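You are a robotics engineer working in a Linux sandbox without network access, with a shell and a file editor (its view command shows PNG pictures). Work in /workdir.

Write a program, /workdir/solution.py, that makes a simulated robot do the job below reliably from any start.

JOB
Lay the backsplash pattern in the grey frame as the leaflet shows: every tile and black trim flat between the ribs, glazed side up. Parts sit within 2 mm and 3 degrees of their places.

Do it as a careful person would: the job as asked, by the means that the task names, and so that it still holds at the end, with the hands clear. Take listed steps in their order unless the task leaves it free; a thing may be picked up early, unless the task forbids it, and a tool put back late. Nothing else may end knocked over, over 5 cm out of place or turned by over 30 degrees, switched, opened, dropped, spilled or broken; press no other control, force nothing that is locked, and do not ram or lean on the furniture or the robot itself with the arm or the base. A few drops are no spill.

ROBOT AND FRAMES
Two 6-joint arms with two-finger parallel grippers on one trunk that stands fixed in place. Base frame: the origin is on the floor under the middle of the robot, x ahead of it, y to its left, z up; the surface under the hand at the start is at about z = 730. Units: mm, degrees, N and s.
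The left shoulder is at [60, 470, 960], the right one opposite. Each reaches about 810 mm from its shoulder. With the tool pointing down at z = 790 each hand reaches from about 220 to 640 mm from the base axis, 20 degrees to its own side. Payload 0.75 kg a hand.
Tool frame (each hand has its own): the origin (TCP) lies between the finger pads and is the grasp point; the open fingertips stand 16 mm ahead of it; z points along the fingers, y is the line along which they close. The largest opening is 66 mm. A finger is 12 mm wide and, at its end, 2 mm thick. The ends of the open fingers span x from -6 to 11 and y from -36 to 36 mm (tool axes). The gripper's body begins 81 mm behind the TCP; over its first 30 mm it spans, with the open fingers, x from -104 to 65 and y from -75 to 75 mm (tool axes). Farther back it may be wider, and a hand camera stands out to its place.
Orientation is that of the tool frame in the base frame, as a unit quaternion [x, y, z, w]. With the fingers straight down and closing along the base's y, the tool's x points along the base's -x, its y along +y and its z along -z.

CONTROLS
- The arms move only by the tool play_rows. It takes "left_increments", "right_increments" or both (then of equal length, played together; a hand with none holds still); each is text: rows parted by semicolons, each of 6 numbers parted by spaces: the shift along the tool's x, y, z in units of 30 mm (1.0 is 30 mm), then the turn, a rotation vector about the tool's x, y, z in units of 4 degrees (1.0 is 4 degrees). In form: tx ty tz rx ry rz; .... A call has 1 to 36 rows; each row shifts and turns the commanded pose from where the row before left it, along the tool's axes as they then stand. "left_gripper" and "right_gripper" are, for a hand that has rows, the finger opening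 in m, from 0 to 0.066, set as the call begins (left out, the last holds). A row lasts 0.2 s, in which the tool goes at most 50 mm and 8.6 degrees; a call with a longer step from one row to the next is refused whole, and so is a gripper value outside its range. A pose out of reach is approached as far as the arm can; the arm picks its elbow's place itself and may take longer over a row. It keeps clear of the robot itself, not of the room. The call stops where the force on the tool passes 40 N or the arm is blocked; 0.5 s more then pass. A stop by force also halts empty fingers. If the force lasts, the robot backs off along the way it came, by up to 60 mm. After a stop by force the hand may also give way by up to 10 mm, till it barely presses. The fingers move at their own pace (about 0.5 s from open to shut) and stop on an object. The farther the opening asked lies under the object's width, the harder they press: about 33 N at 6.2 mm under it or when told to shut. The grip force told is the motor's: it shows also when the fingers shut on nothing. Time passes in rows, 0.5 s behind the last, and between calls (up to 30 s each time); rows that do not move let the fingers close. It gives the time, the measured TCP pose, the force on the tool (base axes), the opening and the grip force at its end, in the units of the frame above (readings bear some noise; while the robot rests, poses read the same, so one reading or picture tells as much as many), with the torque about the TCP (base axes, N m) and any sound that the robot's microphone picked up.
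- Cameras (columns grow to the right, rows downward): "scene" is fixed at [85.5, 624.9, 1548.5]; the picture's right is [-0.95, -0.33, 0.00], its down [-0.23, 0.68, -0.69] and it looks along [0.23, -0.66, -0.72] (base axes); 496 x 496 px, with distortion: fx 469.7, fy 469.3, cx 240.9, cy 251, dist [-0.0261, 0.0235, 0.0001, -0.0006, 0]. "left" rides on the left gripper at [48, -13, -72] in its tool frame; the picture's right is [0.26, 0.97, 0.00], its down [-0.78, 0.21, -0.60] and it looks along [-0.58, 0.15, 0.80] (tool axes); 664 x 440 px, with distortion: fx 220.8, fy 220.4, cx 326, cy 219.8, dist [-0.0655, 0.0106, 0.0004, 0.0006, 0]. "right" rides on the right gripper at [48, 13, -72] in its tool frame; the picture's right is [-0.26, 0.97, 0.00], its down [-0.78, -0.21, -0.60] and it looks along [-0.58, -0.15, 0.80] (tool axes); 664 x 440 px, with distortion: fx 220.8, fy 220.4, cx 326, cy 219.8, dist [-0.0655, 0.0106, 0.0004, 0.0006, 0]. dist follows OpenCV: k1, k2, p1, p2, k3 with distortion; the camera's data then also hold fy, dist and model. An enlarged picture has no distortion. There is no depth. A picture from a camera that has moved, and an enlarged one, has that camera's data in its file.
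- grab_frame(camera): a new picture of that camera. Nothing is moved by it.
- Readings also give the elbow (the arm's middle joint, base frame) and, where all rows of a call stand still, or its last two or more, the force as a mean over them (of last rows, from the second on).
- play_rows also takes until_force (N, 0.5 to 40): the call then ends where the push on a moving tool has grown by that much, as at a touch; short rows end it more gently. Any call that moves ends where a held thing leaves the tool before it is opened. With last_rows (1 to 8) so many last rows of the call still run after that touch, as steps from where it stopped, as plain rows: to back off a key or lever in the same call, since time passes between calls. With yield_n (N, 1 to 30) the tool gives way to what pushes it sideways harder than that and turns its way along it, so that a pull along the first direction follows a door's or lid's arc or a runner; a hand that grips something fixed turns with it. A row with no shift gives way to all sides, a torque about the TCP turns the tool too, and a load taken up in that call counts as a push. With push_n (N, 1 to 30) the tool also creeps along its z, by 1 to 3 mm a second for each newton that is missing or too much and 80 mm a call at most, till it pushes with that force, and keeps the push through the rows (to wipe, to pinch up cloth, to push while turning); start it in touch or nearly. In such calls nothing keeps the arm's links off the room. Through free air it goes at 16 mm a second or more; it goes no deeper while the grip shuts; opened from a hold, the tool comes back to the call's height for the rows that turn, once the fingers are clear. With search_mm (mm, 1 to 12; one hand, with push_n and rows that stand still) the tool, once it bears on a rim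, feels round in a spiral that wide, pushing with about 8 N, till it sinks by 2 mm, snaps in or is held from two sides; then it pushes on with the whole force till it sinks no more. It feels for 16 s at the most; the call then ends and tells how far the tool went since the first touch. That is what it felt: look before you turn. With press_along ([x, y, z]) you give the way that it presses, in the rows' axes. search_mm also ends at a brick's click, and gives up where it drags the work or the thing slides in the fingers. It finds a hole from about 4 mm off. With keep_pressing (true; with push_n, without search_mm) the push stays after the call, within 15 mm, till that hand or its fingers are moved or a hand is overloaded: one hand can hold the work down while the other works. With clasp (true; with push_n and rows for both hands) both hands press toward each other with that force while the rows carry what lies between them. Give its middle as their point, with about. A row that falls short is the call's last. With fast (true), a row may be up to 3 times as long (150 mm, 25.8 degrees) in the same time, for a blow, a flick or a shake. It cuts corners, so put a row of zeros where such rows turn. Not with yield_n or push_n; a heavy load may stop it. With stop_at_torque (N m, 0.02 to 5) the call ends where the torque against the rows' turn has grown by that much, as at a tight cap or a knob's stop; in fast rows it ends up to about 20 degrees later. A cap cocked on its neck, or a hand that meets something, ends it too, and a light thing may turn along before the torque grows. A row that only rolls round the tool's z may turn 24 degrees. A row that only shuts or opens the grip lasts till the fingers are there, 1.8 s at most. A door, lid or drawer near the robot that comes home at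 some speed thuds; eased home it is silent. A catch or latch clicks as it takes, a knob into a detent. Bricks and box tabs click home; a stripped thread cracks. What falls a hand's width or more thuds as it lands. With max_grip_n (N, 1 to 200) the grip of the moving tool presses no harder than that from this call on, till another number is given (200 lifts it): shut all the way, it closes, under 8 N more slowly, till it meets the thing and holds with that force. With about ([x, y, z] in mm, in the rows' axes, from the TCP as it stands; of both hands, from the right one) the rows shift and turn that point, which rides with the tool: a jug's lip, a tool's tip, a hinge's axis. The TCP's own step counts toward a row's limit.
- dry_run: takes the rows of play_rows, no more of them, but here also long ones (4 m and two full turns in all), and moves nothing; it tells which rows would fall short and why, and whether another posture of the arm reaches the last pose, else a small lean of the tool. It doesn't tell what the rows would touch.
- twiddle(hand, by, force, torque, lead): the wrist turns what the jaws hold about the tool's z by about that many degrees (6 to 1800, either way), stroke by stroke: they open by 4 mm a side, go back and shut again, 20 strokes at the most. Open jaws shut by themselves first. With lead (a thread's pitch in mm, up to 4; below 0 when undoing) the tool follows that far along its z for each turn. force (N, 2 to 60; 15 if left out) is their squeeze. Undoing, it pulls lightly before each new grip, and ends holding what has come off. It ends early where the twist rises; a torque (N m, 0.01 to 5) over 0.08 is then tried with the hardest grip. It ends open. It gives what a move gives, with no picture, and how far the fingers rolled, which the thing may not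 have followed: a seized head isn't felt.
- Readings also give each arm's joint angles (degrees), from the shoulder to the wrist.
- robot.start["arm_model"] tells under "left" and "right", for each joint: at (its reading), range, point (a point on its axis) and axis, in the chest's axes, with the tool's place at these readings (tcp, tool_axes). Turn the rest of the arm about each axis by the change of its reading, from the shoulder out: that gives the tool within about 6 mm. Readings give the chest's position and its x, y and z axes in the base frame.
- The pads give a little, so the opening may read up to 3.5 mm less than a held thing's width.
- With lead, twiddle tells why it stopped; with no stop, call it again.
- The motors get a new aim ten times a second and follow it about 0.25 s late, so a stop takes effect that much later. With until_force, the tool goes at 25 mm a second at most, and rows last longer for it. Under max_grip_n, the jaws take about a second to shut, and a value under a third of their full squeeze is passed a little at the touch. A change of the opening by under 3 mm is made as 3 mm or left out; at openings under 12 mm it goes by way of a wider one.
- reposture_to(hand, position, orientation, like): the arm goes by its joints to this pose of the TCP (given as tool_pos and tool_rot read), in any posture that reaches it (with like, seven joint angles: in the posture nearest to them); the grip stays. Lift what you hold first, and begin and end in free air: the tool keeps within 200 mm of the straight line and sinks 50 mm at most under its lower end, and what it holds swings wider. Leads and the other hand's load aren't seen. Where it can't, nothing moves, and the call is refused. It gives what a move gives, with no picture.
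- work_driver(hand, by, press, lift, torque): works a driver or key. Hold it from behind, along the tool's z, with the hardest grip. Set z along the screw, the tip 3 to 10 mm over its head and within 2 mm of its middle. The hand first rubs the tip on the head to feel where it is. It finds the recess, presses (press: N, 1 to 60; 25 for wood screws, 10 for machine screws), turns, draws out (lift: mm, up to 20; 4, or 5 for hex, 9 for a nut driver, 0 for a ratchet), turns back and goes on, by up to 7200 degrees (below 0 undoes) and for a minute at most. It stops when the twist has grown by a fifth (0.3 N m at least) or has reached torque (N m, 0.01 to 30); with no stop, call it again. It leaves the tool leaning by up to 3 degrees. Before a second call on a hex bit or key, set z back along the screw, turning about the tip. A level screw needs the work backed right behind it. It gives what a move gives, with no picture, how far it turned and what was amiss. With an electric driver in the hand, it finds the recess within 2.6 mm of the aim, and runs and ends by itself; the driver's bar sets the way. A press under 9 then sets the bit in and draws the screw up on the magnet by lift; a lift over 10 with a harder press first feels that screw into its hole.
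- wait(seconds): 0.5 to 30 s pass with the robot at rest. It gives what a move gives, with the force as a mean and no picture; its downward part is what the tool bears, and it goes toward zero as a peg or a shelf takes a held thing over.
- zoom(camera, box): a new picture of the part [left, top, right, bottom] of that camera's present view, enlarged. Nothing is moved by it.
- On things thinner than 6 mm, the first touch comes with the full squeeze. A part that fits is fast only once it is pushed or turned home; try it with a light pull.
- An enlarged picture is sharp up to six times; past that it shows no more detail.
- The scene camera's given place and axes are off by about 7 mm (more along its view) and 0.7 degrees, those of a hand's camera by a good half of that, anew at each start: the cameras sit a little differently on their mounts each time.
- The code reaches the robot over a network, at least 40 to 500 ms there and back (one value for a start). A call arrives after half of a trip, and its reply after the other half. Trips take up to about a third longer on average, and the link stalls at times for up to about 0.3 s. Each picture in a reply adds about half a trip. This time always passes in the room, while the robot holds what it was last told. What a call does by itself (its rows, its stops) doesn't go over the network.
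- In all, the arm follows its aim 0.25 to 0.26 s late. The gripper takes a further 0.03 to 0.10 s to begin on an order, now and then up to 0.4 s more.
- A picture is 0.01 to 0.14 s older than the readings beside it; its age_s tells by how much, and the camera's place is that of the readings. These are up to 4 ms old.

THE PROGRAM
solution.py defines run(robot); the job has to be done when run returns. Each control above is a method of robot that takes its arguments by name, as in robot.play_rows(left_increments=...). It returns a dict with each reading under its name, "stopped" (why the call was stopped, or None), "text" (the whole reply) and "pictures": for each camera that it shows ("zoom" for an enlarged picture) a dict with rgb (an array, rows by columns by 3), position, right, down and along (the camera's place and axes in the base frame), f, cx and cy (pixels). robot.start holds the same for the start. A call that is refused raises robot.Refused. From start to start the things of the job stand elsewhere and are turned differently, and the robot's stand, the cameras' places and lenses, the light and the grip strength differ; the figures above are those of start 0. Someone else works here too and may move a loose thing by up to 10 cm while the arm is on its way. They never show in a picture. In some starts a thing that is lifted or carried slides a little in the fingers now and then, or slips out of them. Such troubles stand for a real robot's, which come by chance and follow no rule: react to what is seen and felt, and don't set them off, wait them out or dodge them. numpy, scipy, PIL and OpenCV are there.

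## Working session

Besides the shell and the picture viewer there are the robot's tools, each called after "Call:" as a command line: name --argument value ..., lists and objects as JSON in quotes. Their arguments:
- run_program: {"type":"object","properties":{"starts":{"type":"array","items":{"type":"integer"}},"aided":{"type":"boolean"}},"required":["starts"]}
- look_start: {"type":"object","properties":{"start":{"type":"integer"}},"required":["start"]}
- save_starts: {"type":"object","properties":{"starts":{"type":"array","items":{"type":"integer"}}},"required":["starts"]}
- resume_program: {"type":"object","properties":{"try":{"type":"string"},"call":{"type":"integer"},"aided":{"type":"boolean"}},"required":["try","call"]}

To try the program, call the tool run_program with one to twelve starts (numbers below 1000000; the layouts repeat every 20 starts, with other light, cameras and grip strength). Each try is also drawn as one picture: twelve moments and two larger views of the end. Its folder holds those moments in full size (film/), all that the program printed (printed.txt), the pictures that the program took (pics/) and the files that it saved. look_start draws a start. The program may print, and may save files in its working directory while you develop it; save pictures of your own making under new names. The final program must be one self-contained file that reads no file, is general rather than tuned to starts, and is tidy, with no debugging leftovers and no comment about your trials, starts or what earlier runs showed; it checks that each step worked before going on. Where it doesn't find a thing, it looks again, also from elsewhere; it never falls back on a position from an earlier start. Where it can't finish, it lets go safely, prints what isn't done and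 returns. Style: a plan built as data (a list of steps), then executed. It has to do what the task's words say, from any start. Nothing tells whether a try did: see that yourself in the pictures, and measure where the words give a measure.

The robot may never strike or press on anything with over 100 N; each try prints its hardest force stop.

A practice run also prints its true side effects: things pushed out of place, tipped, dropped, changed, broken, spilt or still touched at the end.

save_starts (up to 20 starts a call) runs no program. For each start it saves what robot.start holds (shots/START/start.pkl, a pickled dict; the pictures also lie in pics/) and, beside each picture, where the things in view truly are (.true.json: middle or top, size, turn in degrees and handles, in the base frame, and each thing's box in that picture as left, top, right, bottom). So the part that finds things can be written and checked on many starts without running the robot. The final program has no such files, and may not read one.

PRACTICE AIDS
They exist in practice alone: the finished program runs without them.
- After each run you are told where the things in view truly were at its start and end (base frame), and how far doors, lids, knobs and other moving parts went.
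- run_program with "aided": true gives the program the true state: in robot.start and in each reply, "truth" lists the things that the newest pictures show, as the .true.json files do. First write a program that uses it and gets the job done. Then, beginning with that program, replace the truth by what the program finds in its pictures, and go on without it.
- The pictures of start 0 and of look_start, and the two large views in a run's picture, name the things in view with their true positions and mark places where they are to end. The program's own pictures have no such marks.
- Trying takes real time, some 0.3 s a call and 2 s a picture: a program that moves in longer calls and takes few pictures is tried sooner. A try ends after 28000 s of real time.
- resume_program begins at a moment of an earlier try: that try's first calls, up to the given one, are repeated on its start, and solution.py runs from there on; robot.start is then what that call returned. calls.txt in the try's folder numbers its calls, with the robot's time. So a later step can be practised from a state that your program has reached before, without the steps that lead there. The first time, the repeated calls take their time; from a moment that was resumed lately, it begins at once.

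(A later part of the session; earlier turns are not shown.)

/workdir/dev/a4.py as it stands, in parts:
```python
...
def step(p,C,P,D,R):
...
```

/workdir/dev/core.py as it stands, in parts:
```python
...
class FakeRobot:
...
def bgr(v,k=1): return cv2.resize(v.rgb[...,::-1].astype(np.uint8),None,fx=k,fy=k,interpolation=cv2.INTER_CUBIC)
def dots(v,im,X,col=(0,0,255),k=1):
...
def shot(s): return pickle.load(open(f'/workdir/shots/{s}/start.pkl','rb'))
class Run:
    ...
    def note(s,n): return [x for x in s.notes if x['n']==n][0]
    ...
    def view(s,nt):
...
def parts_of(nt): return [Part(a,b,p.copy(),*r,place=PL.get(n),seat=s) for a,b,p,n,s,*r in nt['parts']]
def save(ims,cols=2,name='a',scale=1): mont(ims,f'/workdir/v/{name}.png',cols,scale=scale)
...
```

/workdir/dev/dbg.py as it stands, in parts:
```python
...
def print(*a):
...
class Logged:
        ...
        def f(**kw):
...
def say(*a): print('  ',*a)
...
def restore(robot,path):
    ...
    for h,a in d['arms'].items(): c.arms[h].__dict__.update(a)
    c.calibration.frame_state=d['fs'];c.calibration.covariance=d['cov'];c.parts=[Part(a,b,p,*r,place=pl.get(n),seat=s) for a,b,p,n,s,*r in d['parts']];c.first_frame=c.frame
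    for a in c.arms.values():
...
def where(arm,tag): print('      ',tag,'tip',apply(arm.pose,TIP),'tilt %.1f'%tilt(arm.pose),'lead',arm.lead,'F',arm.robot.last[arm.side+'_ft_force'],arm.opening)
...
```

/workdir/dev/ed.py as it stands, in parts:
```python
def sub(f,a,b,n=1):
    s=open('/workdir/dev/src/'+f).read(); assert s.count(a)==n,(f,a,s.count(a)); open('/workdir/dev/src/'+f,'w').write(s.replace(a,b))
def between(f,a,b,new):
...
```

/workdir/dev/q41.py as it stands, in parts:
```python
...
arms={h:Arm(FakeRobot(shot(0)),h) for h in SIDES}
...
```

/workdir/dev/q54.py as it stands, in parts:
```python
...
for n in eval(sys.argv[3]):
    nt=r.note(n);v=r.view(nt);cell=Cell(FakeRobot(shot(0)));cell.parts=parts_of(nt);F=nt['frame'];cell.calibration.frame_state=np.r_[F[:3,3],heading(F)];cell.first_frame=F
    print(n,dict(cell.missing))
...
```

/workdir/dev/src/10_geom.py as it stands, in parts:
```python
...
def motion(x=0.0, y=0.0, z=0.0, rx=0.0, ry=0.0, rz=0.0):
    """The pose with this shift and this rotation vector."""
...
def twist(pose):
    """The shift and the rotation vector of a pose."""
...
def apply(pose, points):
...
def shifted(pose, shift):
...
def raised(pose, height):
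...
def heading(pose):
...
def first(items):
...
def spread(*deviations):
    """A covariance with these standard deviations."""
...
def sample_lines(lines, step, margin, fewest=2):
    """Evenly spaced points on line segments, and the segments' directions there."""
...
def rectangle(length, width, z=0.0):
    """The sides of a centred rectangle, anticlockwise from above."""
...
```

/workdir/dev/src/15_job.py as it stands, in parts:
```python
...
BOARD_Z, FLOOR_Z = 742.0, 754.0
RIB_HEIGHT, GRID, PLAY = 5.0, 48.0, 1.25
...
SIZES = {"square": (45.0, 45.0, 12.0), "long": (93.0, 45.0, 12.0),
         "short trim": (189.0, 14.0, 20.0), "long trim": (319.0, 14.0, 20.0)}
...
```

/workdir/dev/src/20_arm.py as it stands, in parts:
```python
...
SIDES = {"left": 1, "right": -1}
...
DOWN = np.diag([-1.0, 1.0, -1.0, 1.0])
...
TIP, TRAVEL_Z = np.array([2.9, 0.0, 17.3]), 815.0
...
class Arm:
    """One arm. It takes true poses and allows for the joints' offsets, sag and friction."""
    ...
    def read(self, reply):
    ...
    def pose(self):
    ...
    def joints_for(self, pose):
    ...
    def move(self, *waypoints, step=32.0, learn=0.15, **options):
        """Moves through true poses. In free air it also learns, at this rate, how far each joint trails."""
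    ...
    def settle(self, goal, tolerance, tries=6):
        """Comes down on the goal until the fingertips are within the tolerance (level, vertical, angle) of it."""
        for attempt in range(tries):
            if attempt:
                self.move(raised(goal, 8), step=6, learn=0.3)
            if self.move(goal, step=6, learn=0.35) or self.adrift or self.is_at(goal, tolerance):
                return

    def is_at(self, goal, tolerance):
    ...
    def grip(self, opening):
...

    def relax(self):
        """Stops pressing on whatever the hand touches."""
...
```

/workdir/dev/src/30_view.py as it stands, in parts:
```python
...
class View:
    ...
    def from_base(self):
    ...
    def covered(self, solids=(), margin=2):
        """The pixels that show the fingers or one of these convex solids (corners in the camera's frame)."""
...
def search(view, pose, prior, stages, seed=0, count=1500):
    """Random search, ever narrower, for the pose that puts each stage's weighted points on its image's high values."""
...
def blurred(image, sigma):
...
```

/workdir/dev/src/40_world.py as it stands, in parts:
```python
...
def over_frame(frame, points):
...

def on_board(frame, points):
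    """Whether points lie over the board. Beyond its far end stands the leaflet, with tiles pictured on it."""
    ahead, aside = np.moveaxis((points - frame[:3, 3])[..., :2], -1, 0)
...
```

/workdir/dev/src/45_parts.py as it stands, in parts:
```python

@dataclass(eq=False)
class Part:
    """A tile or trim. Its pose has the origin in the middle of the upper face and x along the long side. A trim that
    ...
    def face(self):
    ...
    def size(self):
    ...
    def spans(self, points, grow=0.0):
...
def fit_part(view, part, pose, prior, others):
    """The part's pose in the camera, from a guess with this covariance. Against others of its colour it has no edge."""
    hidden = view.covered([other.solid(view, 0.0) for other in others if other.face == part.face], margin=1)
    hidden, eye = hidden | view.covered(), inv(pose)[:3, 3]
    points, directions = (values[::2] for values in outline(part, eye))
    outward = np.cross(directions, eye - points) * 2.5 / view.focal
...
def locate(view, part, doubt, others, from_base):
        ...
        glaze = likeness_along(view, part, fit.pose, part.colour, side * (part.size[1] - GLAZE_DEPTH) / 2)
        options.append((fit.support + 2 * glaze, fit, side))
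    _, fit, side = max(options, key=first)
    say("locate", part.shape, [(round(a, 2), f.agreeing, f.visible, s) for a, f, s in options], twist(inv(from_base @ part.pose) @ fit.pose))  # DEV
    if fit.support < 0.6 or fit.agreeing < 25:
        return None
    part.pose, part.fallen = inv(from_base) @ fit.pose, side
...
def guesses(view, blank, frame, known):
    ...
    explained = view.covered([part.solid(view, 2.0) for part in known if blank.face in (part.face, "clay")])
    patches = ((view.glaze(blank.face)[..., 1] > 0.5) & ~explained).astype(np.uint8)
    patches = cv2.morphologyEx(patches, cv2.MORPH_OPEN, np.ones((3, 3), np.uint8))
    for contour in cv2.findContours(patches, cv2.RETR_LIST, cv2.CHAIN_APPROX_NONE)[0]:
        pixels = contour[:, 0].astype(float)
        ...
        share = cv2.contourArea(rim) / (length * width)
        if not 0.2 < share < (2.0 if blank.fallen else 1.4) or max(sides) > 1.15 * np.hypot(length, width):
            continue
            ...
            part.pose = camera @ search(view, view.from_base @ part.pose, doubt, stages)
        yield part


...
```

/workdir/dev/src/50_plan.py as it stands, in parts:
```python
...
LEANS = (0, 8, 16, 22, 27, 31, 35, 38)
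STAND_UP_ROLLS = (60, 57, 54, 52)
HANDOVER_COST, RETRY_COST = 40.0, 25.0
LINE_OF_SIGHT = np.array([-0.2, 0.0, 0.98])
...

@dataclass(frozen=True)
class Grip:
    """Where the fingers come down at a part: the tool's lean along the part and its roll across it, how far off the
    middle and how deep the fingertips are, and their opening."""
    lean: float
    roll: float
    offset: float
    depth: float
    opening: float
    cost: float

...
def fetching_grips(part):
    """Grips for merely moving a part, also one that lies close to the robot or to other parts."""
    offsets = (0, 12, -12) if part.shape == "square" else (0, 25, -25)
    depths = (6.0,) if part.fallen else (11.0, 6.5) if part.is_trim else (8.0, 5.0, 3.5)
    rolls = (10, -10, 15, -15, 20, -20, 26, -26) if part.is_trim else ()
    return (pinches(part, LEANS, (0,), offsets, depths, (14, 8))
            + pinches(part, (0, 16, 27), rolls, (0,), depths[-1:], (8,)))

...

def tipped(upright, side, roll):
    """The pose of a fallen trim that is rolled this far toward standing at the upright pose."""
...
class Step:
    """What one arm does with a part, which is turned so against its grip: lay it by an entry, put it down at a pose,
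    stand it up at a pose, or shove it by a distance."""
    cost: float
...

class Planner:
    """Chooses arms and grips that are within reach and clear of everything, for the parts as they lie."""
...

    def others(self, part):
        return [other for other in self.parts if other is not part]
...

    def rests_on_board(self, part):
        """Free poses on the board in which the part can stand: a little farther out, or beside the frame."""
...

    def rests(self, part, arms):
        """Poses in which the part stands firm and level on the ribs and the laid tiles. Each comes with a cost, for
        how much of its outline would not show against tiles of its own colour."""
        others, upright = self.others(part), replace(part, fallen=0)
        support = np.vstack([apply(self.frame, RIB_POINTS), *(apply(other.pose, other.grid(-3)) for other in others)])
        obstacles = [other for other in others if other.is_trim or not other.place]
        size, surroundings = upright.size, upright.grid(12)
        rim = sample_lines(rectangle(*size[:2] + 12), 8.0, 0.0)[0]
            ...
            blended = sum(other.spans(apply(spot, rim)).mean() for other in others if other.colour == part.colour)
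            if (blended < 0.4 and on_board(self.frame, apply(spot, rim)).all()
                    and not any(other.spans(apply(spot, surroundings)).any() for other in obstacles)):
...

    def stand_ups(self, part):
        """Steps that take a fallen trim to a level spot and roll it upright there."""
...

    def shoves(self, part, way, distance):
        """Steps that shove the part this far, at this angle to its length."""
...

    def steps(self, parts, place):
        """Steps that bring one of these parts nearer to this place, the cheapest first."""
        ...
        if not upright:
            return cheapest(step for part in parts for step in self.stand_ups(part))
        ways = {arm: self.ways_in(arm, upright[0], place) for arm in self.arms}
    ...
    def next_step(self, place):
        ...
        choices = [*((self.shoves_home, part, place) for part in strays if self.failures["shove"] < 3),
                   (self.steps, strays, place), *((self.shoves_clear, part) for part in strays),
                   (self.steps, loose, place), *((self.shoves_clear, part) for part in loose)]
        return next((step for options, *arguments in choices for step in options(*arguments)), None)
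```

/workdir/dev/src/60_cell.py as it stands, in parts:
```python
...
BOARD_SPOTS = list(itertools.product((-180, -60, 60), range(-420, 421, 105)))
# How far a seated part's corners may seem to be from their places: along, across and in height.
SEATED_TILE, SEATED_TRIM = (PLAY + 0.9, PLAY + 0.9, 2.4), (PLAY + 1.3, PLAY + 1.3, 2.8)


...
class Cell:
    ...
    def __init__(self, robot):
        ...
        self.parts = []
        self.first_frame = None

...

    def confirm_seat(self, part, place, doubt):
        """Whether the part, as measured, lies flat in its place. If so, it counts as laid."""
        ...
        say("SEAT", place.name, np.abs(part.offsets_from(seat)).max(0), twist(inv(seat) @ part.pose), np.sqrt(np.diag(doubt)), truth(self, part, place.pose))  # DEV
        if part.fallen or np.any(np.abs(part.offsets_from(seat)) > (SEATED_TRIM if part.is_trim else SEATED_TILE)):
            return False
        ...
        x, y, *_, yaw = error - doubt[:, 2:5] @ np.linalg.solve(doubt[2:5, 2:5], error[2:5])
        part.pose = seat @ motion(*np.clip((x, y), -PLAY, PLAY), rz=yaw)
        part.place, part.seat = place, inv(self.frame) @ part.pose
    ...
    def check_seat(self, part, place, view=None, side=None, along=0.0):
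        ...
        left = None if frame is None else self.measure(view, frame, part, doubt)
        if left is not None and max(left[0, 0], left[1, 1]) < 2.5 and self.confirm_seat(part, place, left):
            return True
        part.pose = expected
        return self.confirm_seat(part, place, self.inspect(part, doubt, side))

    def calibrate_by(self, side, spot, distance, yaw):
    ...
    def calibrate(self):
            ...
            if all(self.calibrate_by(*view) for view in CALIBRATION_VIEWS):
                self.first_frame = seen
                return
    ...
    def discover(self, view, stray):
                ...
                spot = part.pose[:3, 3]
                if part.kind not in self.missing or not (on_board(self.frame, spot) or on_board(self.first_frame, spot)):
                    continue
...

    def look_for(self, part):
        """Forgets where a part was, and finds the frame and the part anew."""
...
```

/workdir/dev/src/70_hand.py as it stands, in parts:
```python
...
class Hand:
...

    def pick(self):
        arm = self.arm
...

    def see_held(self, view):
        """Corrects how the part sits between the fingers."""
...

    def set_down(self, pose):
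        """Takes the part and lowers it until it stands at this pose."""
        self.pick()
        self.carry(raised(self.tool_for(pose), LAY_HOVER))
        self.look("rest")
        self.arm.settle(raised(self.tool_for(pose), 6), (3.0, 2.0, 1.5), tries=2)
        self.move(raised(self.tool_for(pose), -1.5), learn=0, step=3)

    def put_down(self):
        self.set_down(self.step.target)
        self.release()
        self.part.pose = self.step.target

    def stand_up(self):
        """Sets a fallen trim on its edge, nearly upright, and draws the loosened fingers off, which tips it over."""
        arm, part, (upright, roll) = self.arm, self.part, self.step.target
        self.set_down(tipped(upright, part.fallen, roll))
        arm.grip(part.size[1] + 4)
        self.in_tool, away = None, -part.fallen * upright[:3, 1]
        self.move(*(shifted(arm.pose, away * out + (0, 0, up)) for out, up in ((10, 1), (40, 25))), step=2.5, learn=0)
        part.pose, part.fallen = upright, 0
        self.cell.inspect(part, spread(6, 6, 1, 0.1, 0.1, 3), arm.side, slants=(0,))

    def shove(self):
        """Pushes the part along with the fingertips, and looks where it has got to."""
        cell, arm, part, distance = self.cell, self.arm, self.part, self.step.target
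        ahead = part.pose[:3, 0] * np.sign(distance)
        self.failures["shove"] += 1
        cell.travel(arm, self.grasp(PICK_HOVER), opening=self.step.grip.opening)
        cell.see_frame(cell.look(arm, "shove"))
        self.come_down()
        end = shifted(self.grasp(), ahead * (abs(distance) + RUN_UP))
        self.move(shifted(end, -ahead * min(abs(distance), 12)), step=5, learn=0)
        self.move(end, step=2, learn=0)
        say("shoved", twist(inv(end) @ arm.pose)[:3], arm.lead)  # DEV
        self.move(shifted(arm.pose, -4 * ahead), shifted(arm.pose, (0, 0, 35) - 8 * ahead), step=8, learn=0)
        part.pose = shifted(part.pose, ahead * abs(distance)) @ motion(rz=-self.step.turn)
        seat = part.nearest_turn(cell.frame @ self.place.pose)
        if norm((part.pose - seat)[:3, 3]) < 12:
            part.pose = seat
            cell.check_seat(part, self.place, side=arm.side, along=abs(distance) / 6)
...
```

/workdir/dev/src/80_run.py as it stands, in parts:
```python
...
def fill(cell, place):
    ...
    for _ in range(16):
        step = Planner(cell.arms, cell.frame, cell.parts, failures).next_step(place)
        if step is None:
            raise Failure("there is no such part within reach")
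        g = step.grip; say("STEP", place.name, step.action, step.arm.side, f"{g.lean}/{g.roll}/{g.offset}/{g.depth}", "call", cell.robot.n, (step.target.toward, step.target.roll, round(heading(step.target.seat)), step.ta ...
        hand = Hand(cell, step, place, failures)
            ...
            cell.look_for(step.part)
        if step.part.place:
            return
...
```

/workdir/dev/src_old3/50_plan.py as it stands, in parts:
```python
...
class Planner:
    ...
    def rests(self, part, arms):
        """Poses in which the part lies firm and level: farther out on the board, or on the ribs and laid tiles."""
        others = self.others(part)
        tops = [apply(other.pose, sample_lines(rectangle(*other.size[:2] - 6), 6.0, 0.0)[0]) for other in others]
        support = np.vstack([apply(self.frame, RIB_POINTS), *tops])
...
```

View /workdir/v/a.png

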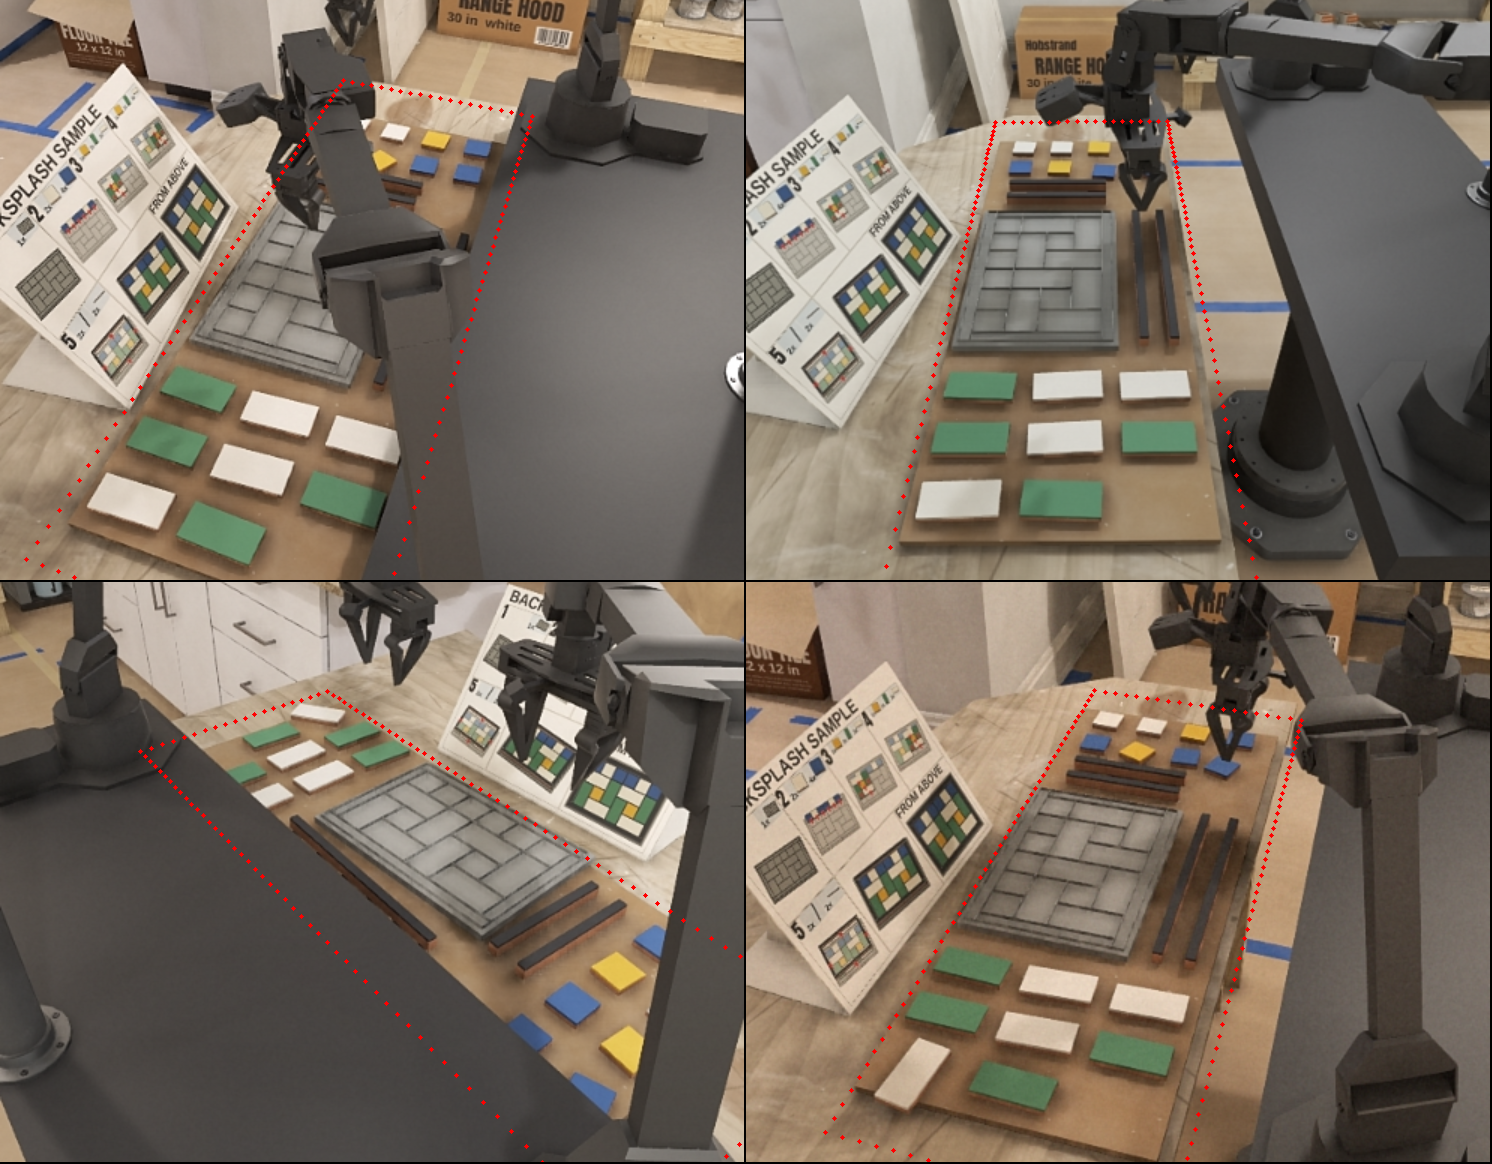

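```bash
cd /workdir/dev; cat ed.py; rm -rf src_old src_old2; cp -r src src_old4; cat > /tmp/p.py <<'E'
import sys;sys.path.insert(0,'/workdir/dev')
from ed import *
# ---- arm
sub('20_arm.py','''        for attempt in range(tries):
            if attempt:
                self.move(raised(goal, 8), step=6, learn=0.3)
            if self.move(goal, step=6, learn=0.35) or self.adrift or self.is_at(goal, tolerance):
                return
''','''        aim = goal
        for attempt in range(tries):
            if attempt:
                self.move(raised(aim, 8), step=6, learn=0.3)
            if self.move(aim, step=6, learn=0.35) or self.adrift or self.is_at(goal, tolerance):
                return
            aim = raised(aim, np.clip(0.3 * (apply(goal, TIP) - apply(self.pose, TIP))[2], -0.6, 1.0))
''')
sub('20_arm.py','''    def relax(self):''','''    def back_off(self):
        """Lets go of what the other hand holds too."""
        self.grip(44)
        self.move(self.pose @ motion(z=-60), step=12, learn=0)

    def relax(self):''')
# ---- parts
sub('45_parts.py','''    """The part's pose in the camera, from a guess with this covariance. Against others of its colour it has no edge."""
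    hidden = view.covered([other.solid(view, 0.0) for other in others if other.face == part.face], margin=1)
    hidden, eye = hidden | view.covered(), inv(pose)[:3, 3]
''','''    """The part's pose in the camera, from a guess with this covariance. Against others of its colour it has no edge,
    except where it lies on them and shows its side."""
    alike, eye = [other for other in others if other.face == part.face], inv(pose)[:3, 3]
    beside = [other for other in alike if other.pose[2, 3] > part.pose[2, 3] - 6]
    plain = cv2.erode(np.uint8(view.glaze(part.face)[..., 1] > 0.5), np.ones((7, 7), np.uint8)) > 0
    behind, near = (view.covered([other.solid(view, 0.0) for other in group], margin=1) for group in (alike, beside))
    hidden = behind & plain | near | view.covered()
''')
sub('45_parts.py','''        options.append((fit.support + 2 * glaze, fit, side))
    _, fit, side = max(options, key=first)
    say("locate", part.shape, [(round(a, 2), f.agreeing, f.visible, s) for a, f, s in options], twist(inv(from_base @ part.pose) @ fit.pose))  # DEV
    if fit.support < 0.6 or fit.agreeing < 25:
''','''        options.append((fit.support + 2 * glaze, fit, side, glaze))
    _, fit, side, glaze = max(options, key=first)
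    say("locate", part.shape, [(round(a, 2), f.agreeing, f.visible, s) for a, f, s, _ in options], twist(inv(from_base @ part.pose) @ fit.pose))  # DEV
    if fit.support < 0.6 or fit.agreeing < 25 or glaze < 0.2 and norm(fit.pose[:3, 3]) < 230:
''')
sub('45_parts.py','''    patches = ((view.glaze(blank.face)[..., 1] > 0.5) & ~explained).astype(np.uint8)
    patches = cv2.morphologyEx(patches, cv2.MORPH_OPEN, np.ones((3, 3), np.uint8))
''','''    like = view.glaze(blank.face)[..., 1] > 0.5
    patches = cv2.morphologyEx(np.uint8(like & ~explained), cv2.MORPH_OPEN, np.ones((3, 3), np.uint8))
''')
between('45_parts.py','''        if not 0.2 < share <''','''        yield part
''','''        if not (0.2 if blank.is_trim else 0.05) < share < (2.0 if blank.fallen else 1.4):
            continue
        if share < 0.8 or max(sides) < 0.92 * length:
            scores = np.where(patches, 1.0, np.where(explained & (like | blank.is_trim), 0.0, -1.0))
            stages = [(narrow, [(blurred(scores, 0.5 + 2 * narrow), part.grid(-2), 1.0)]) for narrow in (1, 0.4, 0.15)]
            doubt = spread(length / 4, width / 4, 0.1, 0.1, 0.1, 2) if part.is_trim else spread(20, 20, 0.1, 0.1, 0.1, 50)
            part.pose = camera @ search(view, view.from_base @ part.pose, doubt, stages)
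        if max(sides) < 1.15 * np.hypot(length, width):
            yield part
''')
E
grep -n "def between" -A6 ed.py
```

```text
def sub(f,a,b,n=1):
    s=open('/workdir/dev/src/'+f).read(); assert s.count(a)==n,(f,a,s.count(a)); open('/workdir/dev/src/'+f,'w').write(s.replace(a,b))
def between(f,a,b,new):
    s=open('/workdir/dev/src/'+f).read(); i=s.index(a); j=s.index(b,i) if b else len(s); open('/workdir/dev/src/'+f,'w').write(s[:i]+new+s[j:])
3:def between(f,a,b,new):
4-    s=open('/workdir/dev/src/'+f).read(); i=s.index(a); j=s.index(b,i) if b else len(s); open('/workdir/dev/src/'+f,'w').write(s[:i]+new+s[j:])
```

```bash
cd /workdir/dev; python3 - <<'E'
s=open('/tmp/p.py').read()
s=s.replace('''        if not (0.2 if blank.is_trim else 0.05) < share < (2.0 if blank.fallen else 1.4):
''','''        least, most = (0.2, 2.0 if blank.fallen else 1.4) if blank.is_trim else (0.05, 1.4)
        if not least < share < most or max(sides) > 1.15 * np.hypot(length, width):
''').replace('''        if max(sides) < 1.15 * np.hypot(length, width):
            yield part
''','')
open('/tmp/p.py','w').write(s)
E
cat >> /tmp/p.py <<'E'
# ---- planner
sub('50_plan.py','STAND_UP_ROLLS = (60, 57, 54, 52)\n','MEETING = np.array([420.0, 0.0, 850.0])\n')
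sub('50_plan.py','''    offsets = (0, 12, -12) if part.shape == "square" else (0, 25, -25)
''','''    offsets = (-25,) if part.fallen else (0, 12, -12) if part.shape == "square" else (0, 25, -25)
''')
sub('50_plan.py','pinches(part, (0, 16, 27), rolls, (0,), depths[-1:], (8,)))','pinches(part, (0, 16, 27), rolls, offsets[:1], depths[-1:], (8,)))')
between('50_plan.py','def tipped(','@dataclass\nclass Step','''def by_glaze(fallen):
    """The pose of a fallen trim's glazed face in that of its upper face."""
    _, width, height = SIZES["long trim"]
    return motion(0, fallen * height / 2, -width / 2, rx=-90 * fallen)


''')
sub('50_plan.py','''    stand it up at a pose, or shove it by a distance."""''','''    stand it up with the other arm's step, shove it by a distance, or clear it away from another part."""''')
between('50_plan.py','class Planner:','    def others(self, part):','''@dataclass
class Planner:
    """Chooses arms and grips that are within reach and clear of everything, for the parts as they lie."""
    arms: list
    frame: np.ndarray
    board: np.ndarray
    parts: list
    failures: Counter

''')
between('50_plan.py','    def rests_on_board(','    def rests(self','''    def rests_on_board(self, part, shifts=(40, 30, 20, 60, 90)):
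        """Free poses on the board for the part: a little farther out, or beside the frame, the nearest first."""
        spots = [motion(part.pose[0, 3] + shift, part.pose[1, 3], rz=heading(part.pose)) for shift in shifts]
        spots += sorted((self.board @ motion(x, sign * y) for x in (-45, -110, 20) for y in range(205, 390, 35)
                         for sign in (1, -1) if part.is_trim or not shifts),
                        key=lambda spot: norm((spot - part.pose)[:2, 3]))
        for spot in spots:
            pose = raised(spot, BOARD_Z + part.size[2] - spot[2, 3])
            surroundings = apply(pose, part.grid(8))
            if (on_board(self.board, surroundings, margin=35).all() and not over_frame(self.frame, surroundings).any()
                    and not any(other.spans(surroundings).any() for other in self.others(part))):
                yield 0, pose

''')
sub('50_plan.py','''        others, upright = self.others(part), replace(part, fallen=0)
''','''        others = self.others(part)
''')
sub('50_plan.py','size, surroundings = upright.size, upright.grid(12)','size, surroundings = part.size, part.grid(12)')
sub('50_plan.py','on_board(self.frame, apply(spot, rim)).all()','on_board(self.board, apply(spot, rim)).all()')
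between('50_plan.py','    def stand_ups(','    def shoves(self','''    def stand_ups(self, part, place):
        """Steps that hold a fallen trim out to the other hand, which takes it by its sides and puts it down."""
        standing, steps = replace(part, fallen=0), []
        then = replace(self, parts=[*self.others(part), standing])
        for giver, taker in itertools.permutations(self.arms):
            offers = []
            for fetch in self.fetches(giver, part):
                fallen = -part.fallen if fetch.turn else part.fallen
                meeting = motion(*MEETING, rx=-45 * SIDES[giver.side]) @ motion(rz=180 * (fallen == SIDES[giver.side]))
                takes = then.takes(taker, standing, meeting @ by_glaze(fallen),
                                   pinches(standing, (0, 16, 27), (0,), (-30,), (9.0,), (14,)), [180])
                cost = fetch.cost + self.strain(giver, part, meeting, replace(fetch.grip, roll=0))
                offers += [replace(fetch, cost=cost + takes[0].cost, target=(meeting, takes))] if takes else []
            for offer, layer in itertools.product(cheapest(offers, 1), self.arms):
                meeting, takes = offer.target
                steps += [replace(offer, cost=offer.cost + put.cost, action="stand_up", target=(meeting, put))
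                          for put in then.handovers(takes, layer, then.ways_in(layer, standing, place)[:3])]
        return steps

''')
sub('50_plan.py','''    def steps(self, parts, place):''','''    def clears(self, part):
        """Steps that take away a loose part on which this one leans, or which hems it in."""
        spots, steps = apply(part.pose, part.grid()), []
        for other, arm in itertools.product(self.others(part), self.arms):
            closeness = not other.place and other.spans(spots, 2).mean() + other.spans(spots, 12).mean()
            for fetch in self.fetches(arm, other)[:4] if closeness else ():
                puts = (replace(fetch, cost=fetch.cost + put.cost - 100 * closeness, action="clear_away",
                                target=(rest @ motion(rz=put.turn), part))
                        for _, rest in self.rests_on_board(other, ()) if not other.spans(rest[:3, 3], 25)
                        for put in self.takes(arm, other, rest, [replace(fetch.grip, roll=0)]))
                steps += itertools.islice(puts, 1)
        return cheapest(steps)

    def steps(self, parts, place):''')
sub('50_plan.py','self.stand_ups(part))','self.stand_ups(part, place))')
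sub('50_plan.py','''                   (self.steps, strays, place), *((self.shoves_clear, part) for part in strays),
                   (self.steps, loose, place), *((self.shoves_clear, part) for part in loose)]
''','''                   (self.steps, strays, place), *itertools.product((self.shoves_clear, self.clears), strays),
                   (self.steps, loose, place), *itertools.product((self.shoves_clear, self.clears), loose)]
''')
between('45_parts.py','\ndef on_board(','@dataclass(eq=False)','''def on_board(board, points, margin=0.0):
    """Whether points lie over the board, whose pose is that of the frame at first. Beyond its far end stands the
    leaflet, with tiles pictured on it. The margin keeps away from the other three edges."""
    ahead, aside = np.moveaxis((points - board[:3, 3])[..., :2], -1, 0)
    return (margin - 260 < ahead) & (ahead < 135) & (np.abs(aside) < 520 - 3 * margin)


''')
# ---- cell
sub('60_cell.py','''# How far a seated part's corners may seem to be from their places: along, across and in height.
SEATED_TILE, SEATED_TRIM = (PLAY + 0.9, PLAY + 0.9, 2.4), (PLAY + 1.3, PLAY + 1.3, 2.8)
''','''# How far a seated part's corners may seem to be from their places: along, across and in height. A close look tells
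# the height well, and what lies flat on the floor there is within the play of the ribs.
AT_A_GLANCE, SEATED_TILE, SEATED_TRIM = (PLAY + 0.9, PLAY + 0.9, 2.4), (4.0, 4.0, 2.4), (10.0, 4.0, 2.8)
''')
sub('60_cell.py','def confirm_seat(self, part, place, doubt):','def confirm_seat(self, part, place, doubt, tolerance):')
sub('60_cell.py','> (SEATED_TRIM if part.is_trim else SEATED_TILE)):','> tolerance):')
sub('60_cell.py','''        part.pose = seat @ motion(*np.clip((x, y), -PLAY, PLAY), rz=yaw)''','''        part.pose = seat @ motion(*np.clip((x, y), -PLAY, PLAY), rz=yaw)''')
sub('60_cell.py','''        if left is not None and max(left[0, 0], left[1, 1]) < 2.5 and self.confirm_seat(part, place, left):
''','''        if left is not None and max(left[0, 0], left[1, 1]) < 2.5 and self.confirm_seat(part, place, left, AT_A_GLANCE):
''')
sub('60_cell.py','''        return self.confirm_seat(part, place, self.inspect(part, doubt, side))
''','''        left = self.inspect(part, doubt, side)
        return self.confirm_seat(part, place, left, SEATED_TRIM if part.is_trim else SEATED_TILE)
''')
sub('60_cell.py','self.first_frame = None','self.board = None')
sub('60_cell.py','self.first_frame = seen','self.board = motion(*seen[:2, 3], FLOOR_Z)')
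sub('60_cell.py','on_board(self.first_frame, spot)','on_board(self.board, spot)')
between('60_cell.py','    def look_for(',None,'''    def look_for(self, *parts):
        """Forgets where these parts were, and finds the frame and all that is missing anew."""
        self.parts = [part for part in self.parts if part not in parts]
        self.find_frame()
        self.survey(*parts[-1:])
''')
# ---- hand
between('70_hand.py','    def pick(self):','    def see_held(','''    def take_hold(self):
        """Notes how the part sits between the shut fingers, whose pads line it up."""
        held = inv(self.arm.pose) @ self.part.pose
        self.in_tool = motion(held[0, 3], 0, held[2, 3], ry=np.degrees(np.arctan2(-held[0, 2], -held[2, 2]))) @ DOWN

    def pick(self):
        arm = self.arm
        self.approach()
        self.come_down()
        arm.grip(0)
        if not self.holds:
            self.failures[arm.side, self.step.grip] += 1
            raise Failure("the fingers did not get hold of the part")
        self.take_hold()
        self.origin = arm.pose
        self.move(raised(arm.pose, 25))
        self.see_held(self.cell.look(arm, "lifted"))

''')
between('70_hand.py','    def set_down(','    def shove(self):','''    def set_down(self, pose):
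        """Lowers the held part until it stands at this pose, and lets go."""
        self.carry(raised(self.tool_for(pose), LAY_HOVER))
        self.look("rest")
        self.arm.settle(raised(self.tool_for(pose), 6), (3.0, 2.0, 1.5), tries=2)
        self.move(raised(self.tool_for(pose), -1.5), learn=0, step=3)
        self.release()
        self.part.pose = pose

    def put_down(self):
        self.pick()
        self.set_down(self.step.target)

    def clear_away(self):
        rest, hemmed_in = self.step.target
        self.pick()
        self.set_down(rest)
        self.cell.look_for(hemmed_in)

    def stand_up(self):
        """Holds a fallen trim out to the other hand, which takes it by its sides and puts it down upright."""
        cell, part, giver, (meeting, step) = self.cell, self.part, self.arm, self.step.target
        taker = step.arm
        self.pick()
        self.carry(shifted(giver.pose, MEETING + (0, 130 * SIDES[giver.side], -25) - giver.pose[:3, 3]))
        self.carry(self.tool_for(meeting))
        self.look("meeting")
        upright = part.pose @ by_glaze(part.fallen) @ motion(rz=step.turn)
        cell.travel(taker, upright @ step.grip.tool @ motion(z=-45), opening=40)
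        cell.see_frame(cell.look(taker, "taker"))
        taker.move(upright @ step.grip.tool, step=8)
        say("taker miss", twist(inv(upright @ step.grip.tool) @ taker.pose), taker.adrift); cell.look(taker, "taking")  # DEV
        taker.grip(0)
        say("taker", taker.opening, giver.opening)  # DEV
        if abs(taker.opening - step.part.size[1]) > 3:
            taker.back_off()
            cell.use(giver.side)
            raise Failure("the other hand did not get hold of the trim")
        self.arm, self.step, part.pose, part.fallen = taker, step, upright, 0
        self.take_hold()
        self.origin = self.tool_for(step.target)
        giver.back_off()
        cell.use(taker.side)
        self.look("taken")
        self.set_down(step.target)

''')
# ---- run
sub('80_run.py','''        step = Planner(cell.arms, cell.frame, cell.parts, failures).next_step(place)
        if step is None:
            raise Failure("there is no such part within reach")
''','''        step = Planner(list(cell.arms.values()), cell.frame, cell.board, cell.parts, failures).next_step(place)
        if step is None:
            failures["plan"] += 1
            if failures["plan"] > 2:
                raise Failure("there is no such part within reach")
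            cell.look_for(*(part for part in cell.parts if part.kind == place.kind and not part.place))
            continue
''')
sub('80_run.py','''        if step.part.place:''','''        if step.part.place:''')
E
python3 /tmp/p.py && sed -i 's/c.first_frame=c.frame/c.board=motion(*c.frame[:3,3])/' dbg.py && sed -i 's/cell.first_frame=F/cell.board=F/' q54.py && python3 q54.py 23 2 "[553,555,557,559]" | cut -c1-220; cat q41.py t10.py
```

```text
from t10 import *
arms={h:Arm(FakeRobot(shot(0)),h) for h in SIDES}
rng=np.random.default_rng(int(sys.argv[1]))
for fx,fy in ((405,-60),(555,90),(505,40),(405,40)):
  for k in range(4):
    F,P=world(fx,fy)
    for place in PLACES[:16+k]:
        p=[p for p in P if not p.place and p.kind==place.kind][0];p.pose=F@place.pose;p.place=place;p.seat=place.pose
    place=PLACES[16+k];p=[p for p in P if not p.place and p.kind==place.kind][0]
    p.fallen=rng.choice([1,-1]);p.stray=True
    p.pose=F@motion(rng.uniform(-60,20),rng.uniform(-60,60),26,rz=place.yaw+rng.uniform(-20,20)) if k!=2 else F@motion(-10,-230,2,rz=10)
    t=time.time();o=play(arms,F,P,place);print(fx,fy,place.name,round(time.time()-t),o[:150])
from core import *
def world(fx,fy,fyaw=0):
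    F=motion(fx,fy,754,rz=fyaw);P=[]
    def add(c,s,x,y,yaw=0): P.append(Part(c,s,motion(fx+x,fy+y,742+SIZES[s][2],rz=yaw)))
    for c,x,y in(('white',-168,239),('white',-50,239),('green',68,239),('green',-168,322),('white',-50,322),('green',68,322),('green',-50,405),('white',68,405)): add(c,'long',x,y)
    for c,x,y in(('blue',-170,-325),('blue',-90,-325),('yellow',-10,-325),('blue',70,-325),('blue',-170,-405),('yellow',-90,-405),('white',-10,-405),('white',70,-405)): add(c,'square',x,y)
    for y in(-207,-253): add('black','short trim',-5,y)
    for x in(-156,-201): add('black','long trim',x,0,90)
    return F,P
def play(arms,F,P,place):
    out=''
    for k in range(5):
        s=Planner(arms,F,P,Counter()).next_step(place)
        if not s:
            out+=' NONE';p=[p for p in P if not p.place and p.kind==place.kind][0];break
        g=s.grip;p=s.part;p.stray=True;out+=f' | {s.action} {s.arm.side[0]} {g.lean}/{g.roll}/{g.offset:.0f}/{g.depth} c{s.cost:.0f} e{s.arm.joints_for(p.pose@motion(rz=s.turn)@g.tool)[2]:.0f}'
        if s.action=='lay':
            e=s.target;out+=f' roll {e.roll} out {e.slack[0]:.0f} q {s.arm.joints_for(F@e.pose(p,(*e.slack,0))@g.tool).round()[[1,2,5]]}'
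            if not p.is_trim: break
            p.pose=F@replace(e,roll=0).pose(p,(e.slack[0],0,0))
        elif s.action=='put_down': p.pose=s.target;out+=f' at {twist(inv(F)@p.pose)[[0,1,2,5]].round()}'
        elif s.action=='stand_up': p.pose=s.target[0];p.fallen=0;out+=f' at {twist(inv(F)@p.pose)[[0,1,2,5]].round()} r{s.target[1]}'
        else:
            out+=f' by {s.target:.0f}';p.pose=p.pose@motion(rz=s.turn)@motion(s.target)
            if norm((p.pose-F@place.pose)[:2,3])<8: break
    p.pose=F@place.pose;p.place=place;p.seat=place.pose;p.fallen=0
    return out
if __name__=='__main__':
  arms={h:Arm(FakeRobot(shot(0)),h) for h in SIDES}
  for fx,fy,*fa in eval(sys.argv[1]):
    F,P=world(fx,fy,*fa);print('==',fx,fy);T=time.time()
    for place in PLACES:
        t=time.time();out=play(arms,F,P,place)
        if len(sys.argv)>2 or 'trim' in place.name or 'NONE' in out: print(f'{place.name[-18:]:10s} {time.time()-t:4.1f}s',out)
        elif ' at ' in out: print('h',end='')
    print('total',round(time.time()-T))Traceback (most recent call last):
  File "/tmp/p.py", line 142, in <module>
    between('45_parts.py','\ndef on_board(','@dataclass(eq=False)','''def on_board(board, points, margin=0.0):
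    ~~~~~~~^^^^^^^^^^^^^^^^^^^^^^^^^^^^^^^^^^^^^^^^^^^^^^^^^^^^^^^^^^^^^^^^^^^^^^^^^^^^^^^^^^^^^^^^^^^^^^^^^^^
        """Whether points lie over the board, whose pose is that of the frame at first. Beyond its far end stands the
        ^^^^^^^^^^^^^^^^^^^^^^^^^^^^^^^^^^^^^^^^^^^^^^^^^^^^^^^^^^^^^^^^^^^^^^^^^^^^^^^^^^^^^^^^^^^^^^^^^^^^^^^^^^^^^
    ...<4 lines>...
    
    
    ''')
    ^^^^
  File "/workdir/dev/ed.py", line 4, in between
    s=open('/workdir/dev/src/'+f).read(); i=s.index(a); j=s.index(b,i) if b else len(s); open('/workdir/dev/src/'+f,'w').write(s[:i]+new+s[j:])
                                            ~~~~~~~^^^
ValueError: substring not found
```

```bash
cd /workdir/dev; grep -n "def on_board" src/*; cp src_old4/* src/; python3 - <<'E'
s=open('/tmp/p.py').read()
import subprocess
f='40_world.py' if 'def on_board' in open('/workdir/dev/src/40_world.py').read() else '45_parts.py'
s=s.replace("between('45_parts.py','\\ndef on_board(','@dataclass(eq=False)'",f"between('{f}','def on_board(',{None if f[1]=='0' else repr('@dataclass(eq=False)')}")
open('/tmp/p.py','w').write(s)
E
python3 /tmp/p.py && sed -i 's/c.first_frame=c.frame/c.board=motion(*c.frame[:3,3])/' dbg.py && sed -i 's/cell.first_frame=F/cell.board=F/' q54.py && python3 q54.py 23 2 "[553,555,557,559]" | cut -c1-220
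sed -i 's/Planner(arms,F,P,Counter())/Planner(list(arms.values()),F,motion(*F[:3,3]),P,Counter())/; s/elif s.action==.stand_up.: p.pose=s.target\[0\];p.fallen=0;out+=.*/elif s.action=="stand_up": p.pose=s.target[1].target;p.fallen=0;out+=f" taker {s.target[1].grip.lean} at {twist(inv(F)@p.pose)[[0,1,2,5]].round()}"/' t10.py; python3 q41.py 1
```

```text
src/40_world.py:24:def on_board(frame, points):
553 {('white', 'long'): 1}
   locate long [(np.float32(0.83), 0, 91, 0)] [ 0.  0.  0.  0. -0. -0.]
555 {('white', 'long'): 1}
557 {('white', 'long'): 1}
559 {('white', 'long'): 1}Traceback (most recent call last):
  File "/workdir/dev/q41.py", line 12, in <module>
    t=time.time();o=play(arms,F,P,place);print(fx,fy,place.name,round(time.time()-t),o[:150])
                    ~~~~^^^^^^^^^^^^^^^^
  File "/workdir/dev/t10.py", line 24, in play
    out+=f' by {s.target:.0f}';p.pose=p.pose@motion(rz=s.turn)@motion(s.target)
               ^^^^^^^^^^^^^^
TypeError: unsupported format string passed to tuple.__format__
```

```bash
cd /workdir/dev; cat > q59.py <<'E'
from core import *
arms=[Arm(FakeRobot(shot(0)),h) for h in SIDES]
pl=Planner(arms,motion(405,0,754),motion(405,0,754),[],Counter())
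for x,z in ((420,850),(380,850),(380,820),(340,850)):
 for giver,taker in itertools.permutations(arms):
  for fallen in (1,-1):
    part=Part('black','long trim',np.eye(4),fallen);st=replace(part,fallen=0)
    m=motion(x,0,z,rx=-45*SIDES[giver.side])@motion(rz=180*(fallen==SIDES[giver.side]))
    if giver.side=='left':
      for lean in (0,27):
        g=pinches(part,(lean,),(0,),(-25,),(6,),(14,))[0];t=pinches(st,(lean,),(0,),(-30,),(9,),(14,))[0];U=m@by_glaze(fallen)@motion(rz=180)
        print(x,z,fallen,lean,'giver',giver.joints_for(m@g.tool).round(),'%.0f'%pl.strain(giver,part,m,g),'taker',taker.joints_for(U@t.tool).round(),'%.0f'%pl.strain(taker,st,U,t),U[:3,2])
E
python3 q59.py
cat > q60.py <<'E'
from core import *
r=Run(23,2);ims=[]
for n in (553,555):
    nt=r.note(n);v=r.view(nt);ps=parts_of(nt);blank=Part('white','long',None)
    ex=v.covered([p.solid(v,2.0) for p in ps if p.face=='white']);like=v.glaze('white')[...,1]>0.5
    im=bgr(v);im[like&~ex]=(0,0,255);im[like&ex]=(0,255,255)
    for g in guesses(v,blank,nt['frame'],ps): print(n,twist(g.pose));dots(v,im,apply(v.from_base@g.pose,sample_lines(rectangle(93,45),4,0)[0]),(255,0,0))
    ims.append(im)
save(ims)
E
python3 q60.py
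```

```text
420 850 1 0 giver [-40.  40.  80. -55.  42. 177.] inf taker [43. 33. 93. 62. 36. -3.] 0 [-0.   -0.71  0.71]
420 850 1 27 giver [-35.  62.  40. -51.  83. 166.] inf taker [  54.   27.  108. -180.    7. -115.] inf [-0.   -0.71  0.71]
420 850 -1 0 giver [-44.  35.  90. -60.  36.   1.] 0 taker [  39.   40.   81.   55.   42. -178.] inf [ 0.   -0.71  0.71]
420 850 -1 27 giver [-54.  29. 105. 178.   5. 116.] inf taker [  34.   61.   41.   51.   84. -167.] inf [ 0.   -0.71  0.71]
380 850 1 0 giver [ -43.   35.   89.  -59.   37. -180.] inf taker [ 47.  29. 101.  67.  32.  -7.] 0 [-0.   -0.71  0.71]
380 850 1 27 giver [-37.  53.  59. -53.  76. 172.] inf taker [  59.   24.  114. -157.   10. -134.] inf [-0.   -0.71  0.71]
380 850 -1 0 giver [-47.  31.  98. -65.  32.   4.] 0 taker [ 42.  35.  90.  60.  38. 178.] inf [ 0.   -0.71  0.71]
380 850 -1 27 giver [-59.  26. 111. 153.   9. 138.] inf taker [  36.   52.   60.   53.   76. -173.] inf [ 0.   -0.71  0.71]
380 820 1 0 giver [ -43.   39.   90.  -64.   35. -174.] inf taker [ 47.  33. 102.  73.  30. -15.] 1 [-0.   -0.71  0.71]
380 820 1 27 giver [-37.  56.  59. -54.  74. 174.] inf taker [  59.   29.  114. -164.   14. -127.] inf [-0.   -0.71  0.71]
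380 820 -1 0 giver [-47.  34.  99. -71.  31.  12.] 1 taker [ 42.  38.  91.  64.  36. 172.] inf [ 0.   -0.71  0.71]
380 820 -1 27 giver [-59.  30. 111. 162.  13. 129.] inf taker [  36.   55.   60.   54.   74. -175.] inf [ 0.   -0.71  0.71]
340 850 1 0 giver [ -47.   31.   97.  -64.   33. -176.] inf taker [ 51.  25. 108.  73.  28. -11.] 1 [-0.   -0.71  0.71]
340 850 1 27 giver [-40.  46.  72. -56.  70. 176.] inf taker [  65.   22.  118. -143.   13. -144.] inf [-0.   -0.71  0.71]
340 850 -1 0 giver [-51.  27. 105. -71.  28.   8.] 1 taker [ 45.  31.  98.  65.  33. 174.] inf [ 0.   -0.71  0.71]
340 850 -1 27 giver [-65.  23. 116. 139.  12. 148.] inf taker [  39.   46.   73.   55.   71. -177.] inf [ 0.   -0.71  0.71]
553 [ 999.3   109.86  754.06    0.3     0.09 -177.5 ]
553 [1105.92  -32.19  753.81    0.04    0.    170.49]
553 [887.26 221.29 753.74   0.1    0.2  111.7 ]
553 [835.25 150.99 754.05  -0.08  -0.03  73.56]
553 [ 775.38  252.78  754.14    0.17    0.1  -169.26]
553 [824.06 103.04 753.99  -0.15  -0.13  78.33]
553 [758.64 274.47 753.87   0.14   0.1   82.86]
553 [810.76  66.27 753.76   0.07   0.13  63.59]
553 [628.76 176.42 754.22  -0.02   0.07  91.27]
553 [629.7  142.15 754.11   0.06  -0.26  95.47]
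553 [436.    -4.3  769.09  -0.08  -0.28 138.5 ]
555 [1221.91  -68.51  753.81   -0.1     0.03   91.12]
555 [1111.8    14.37  754.     -0.      0.     66.64]
555 [581.74 955.11 754.12   0.03  -0.25  81.91]
555 [830.61 350.36 754.     0.21   0.01  88.8 ]
555 [843.02 213.07 753.83   0.05   0.17  87.52]
555 [641.06 708.25 753.9    0.01   0.15  68.63]
555 [785.15 115.21 753.81   0.12   0.16  83.63]
555 [782.95 103.58 753.88  -0.03  -0.11  82.18]
555 [632.28 174.53 753.92   0.09   0.01  81.93]
555 [633.33 158.95 754.1    0.19   0.03  96.04]
```

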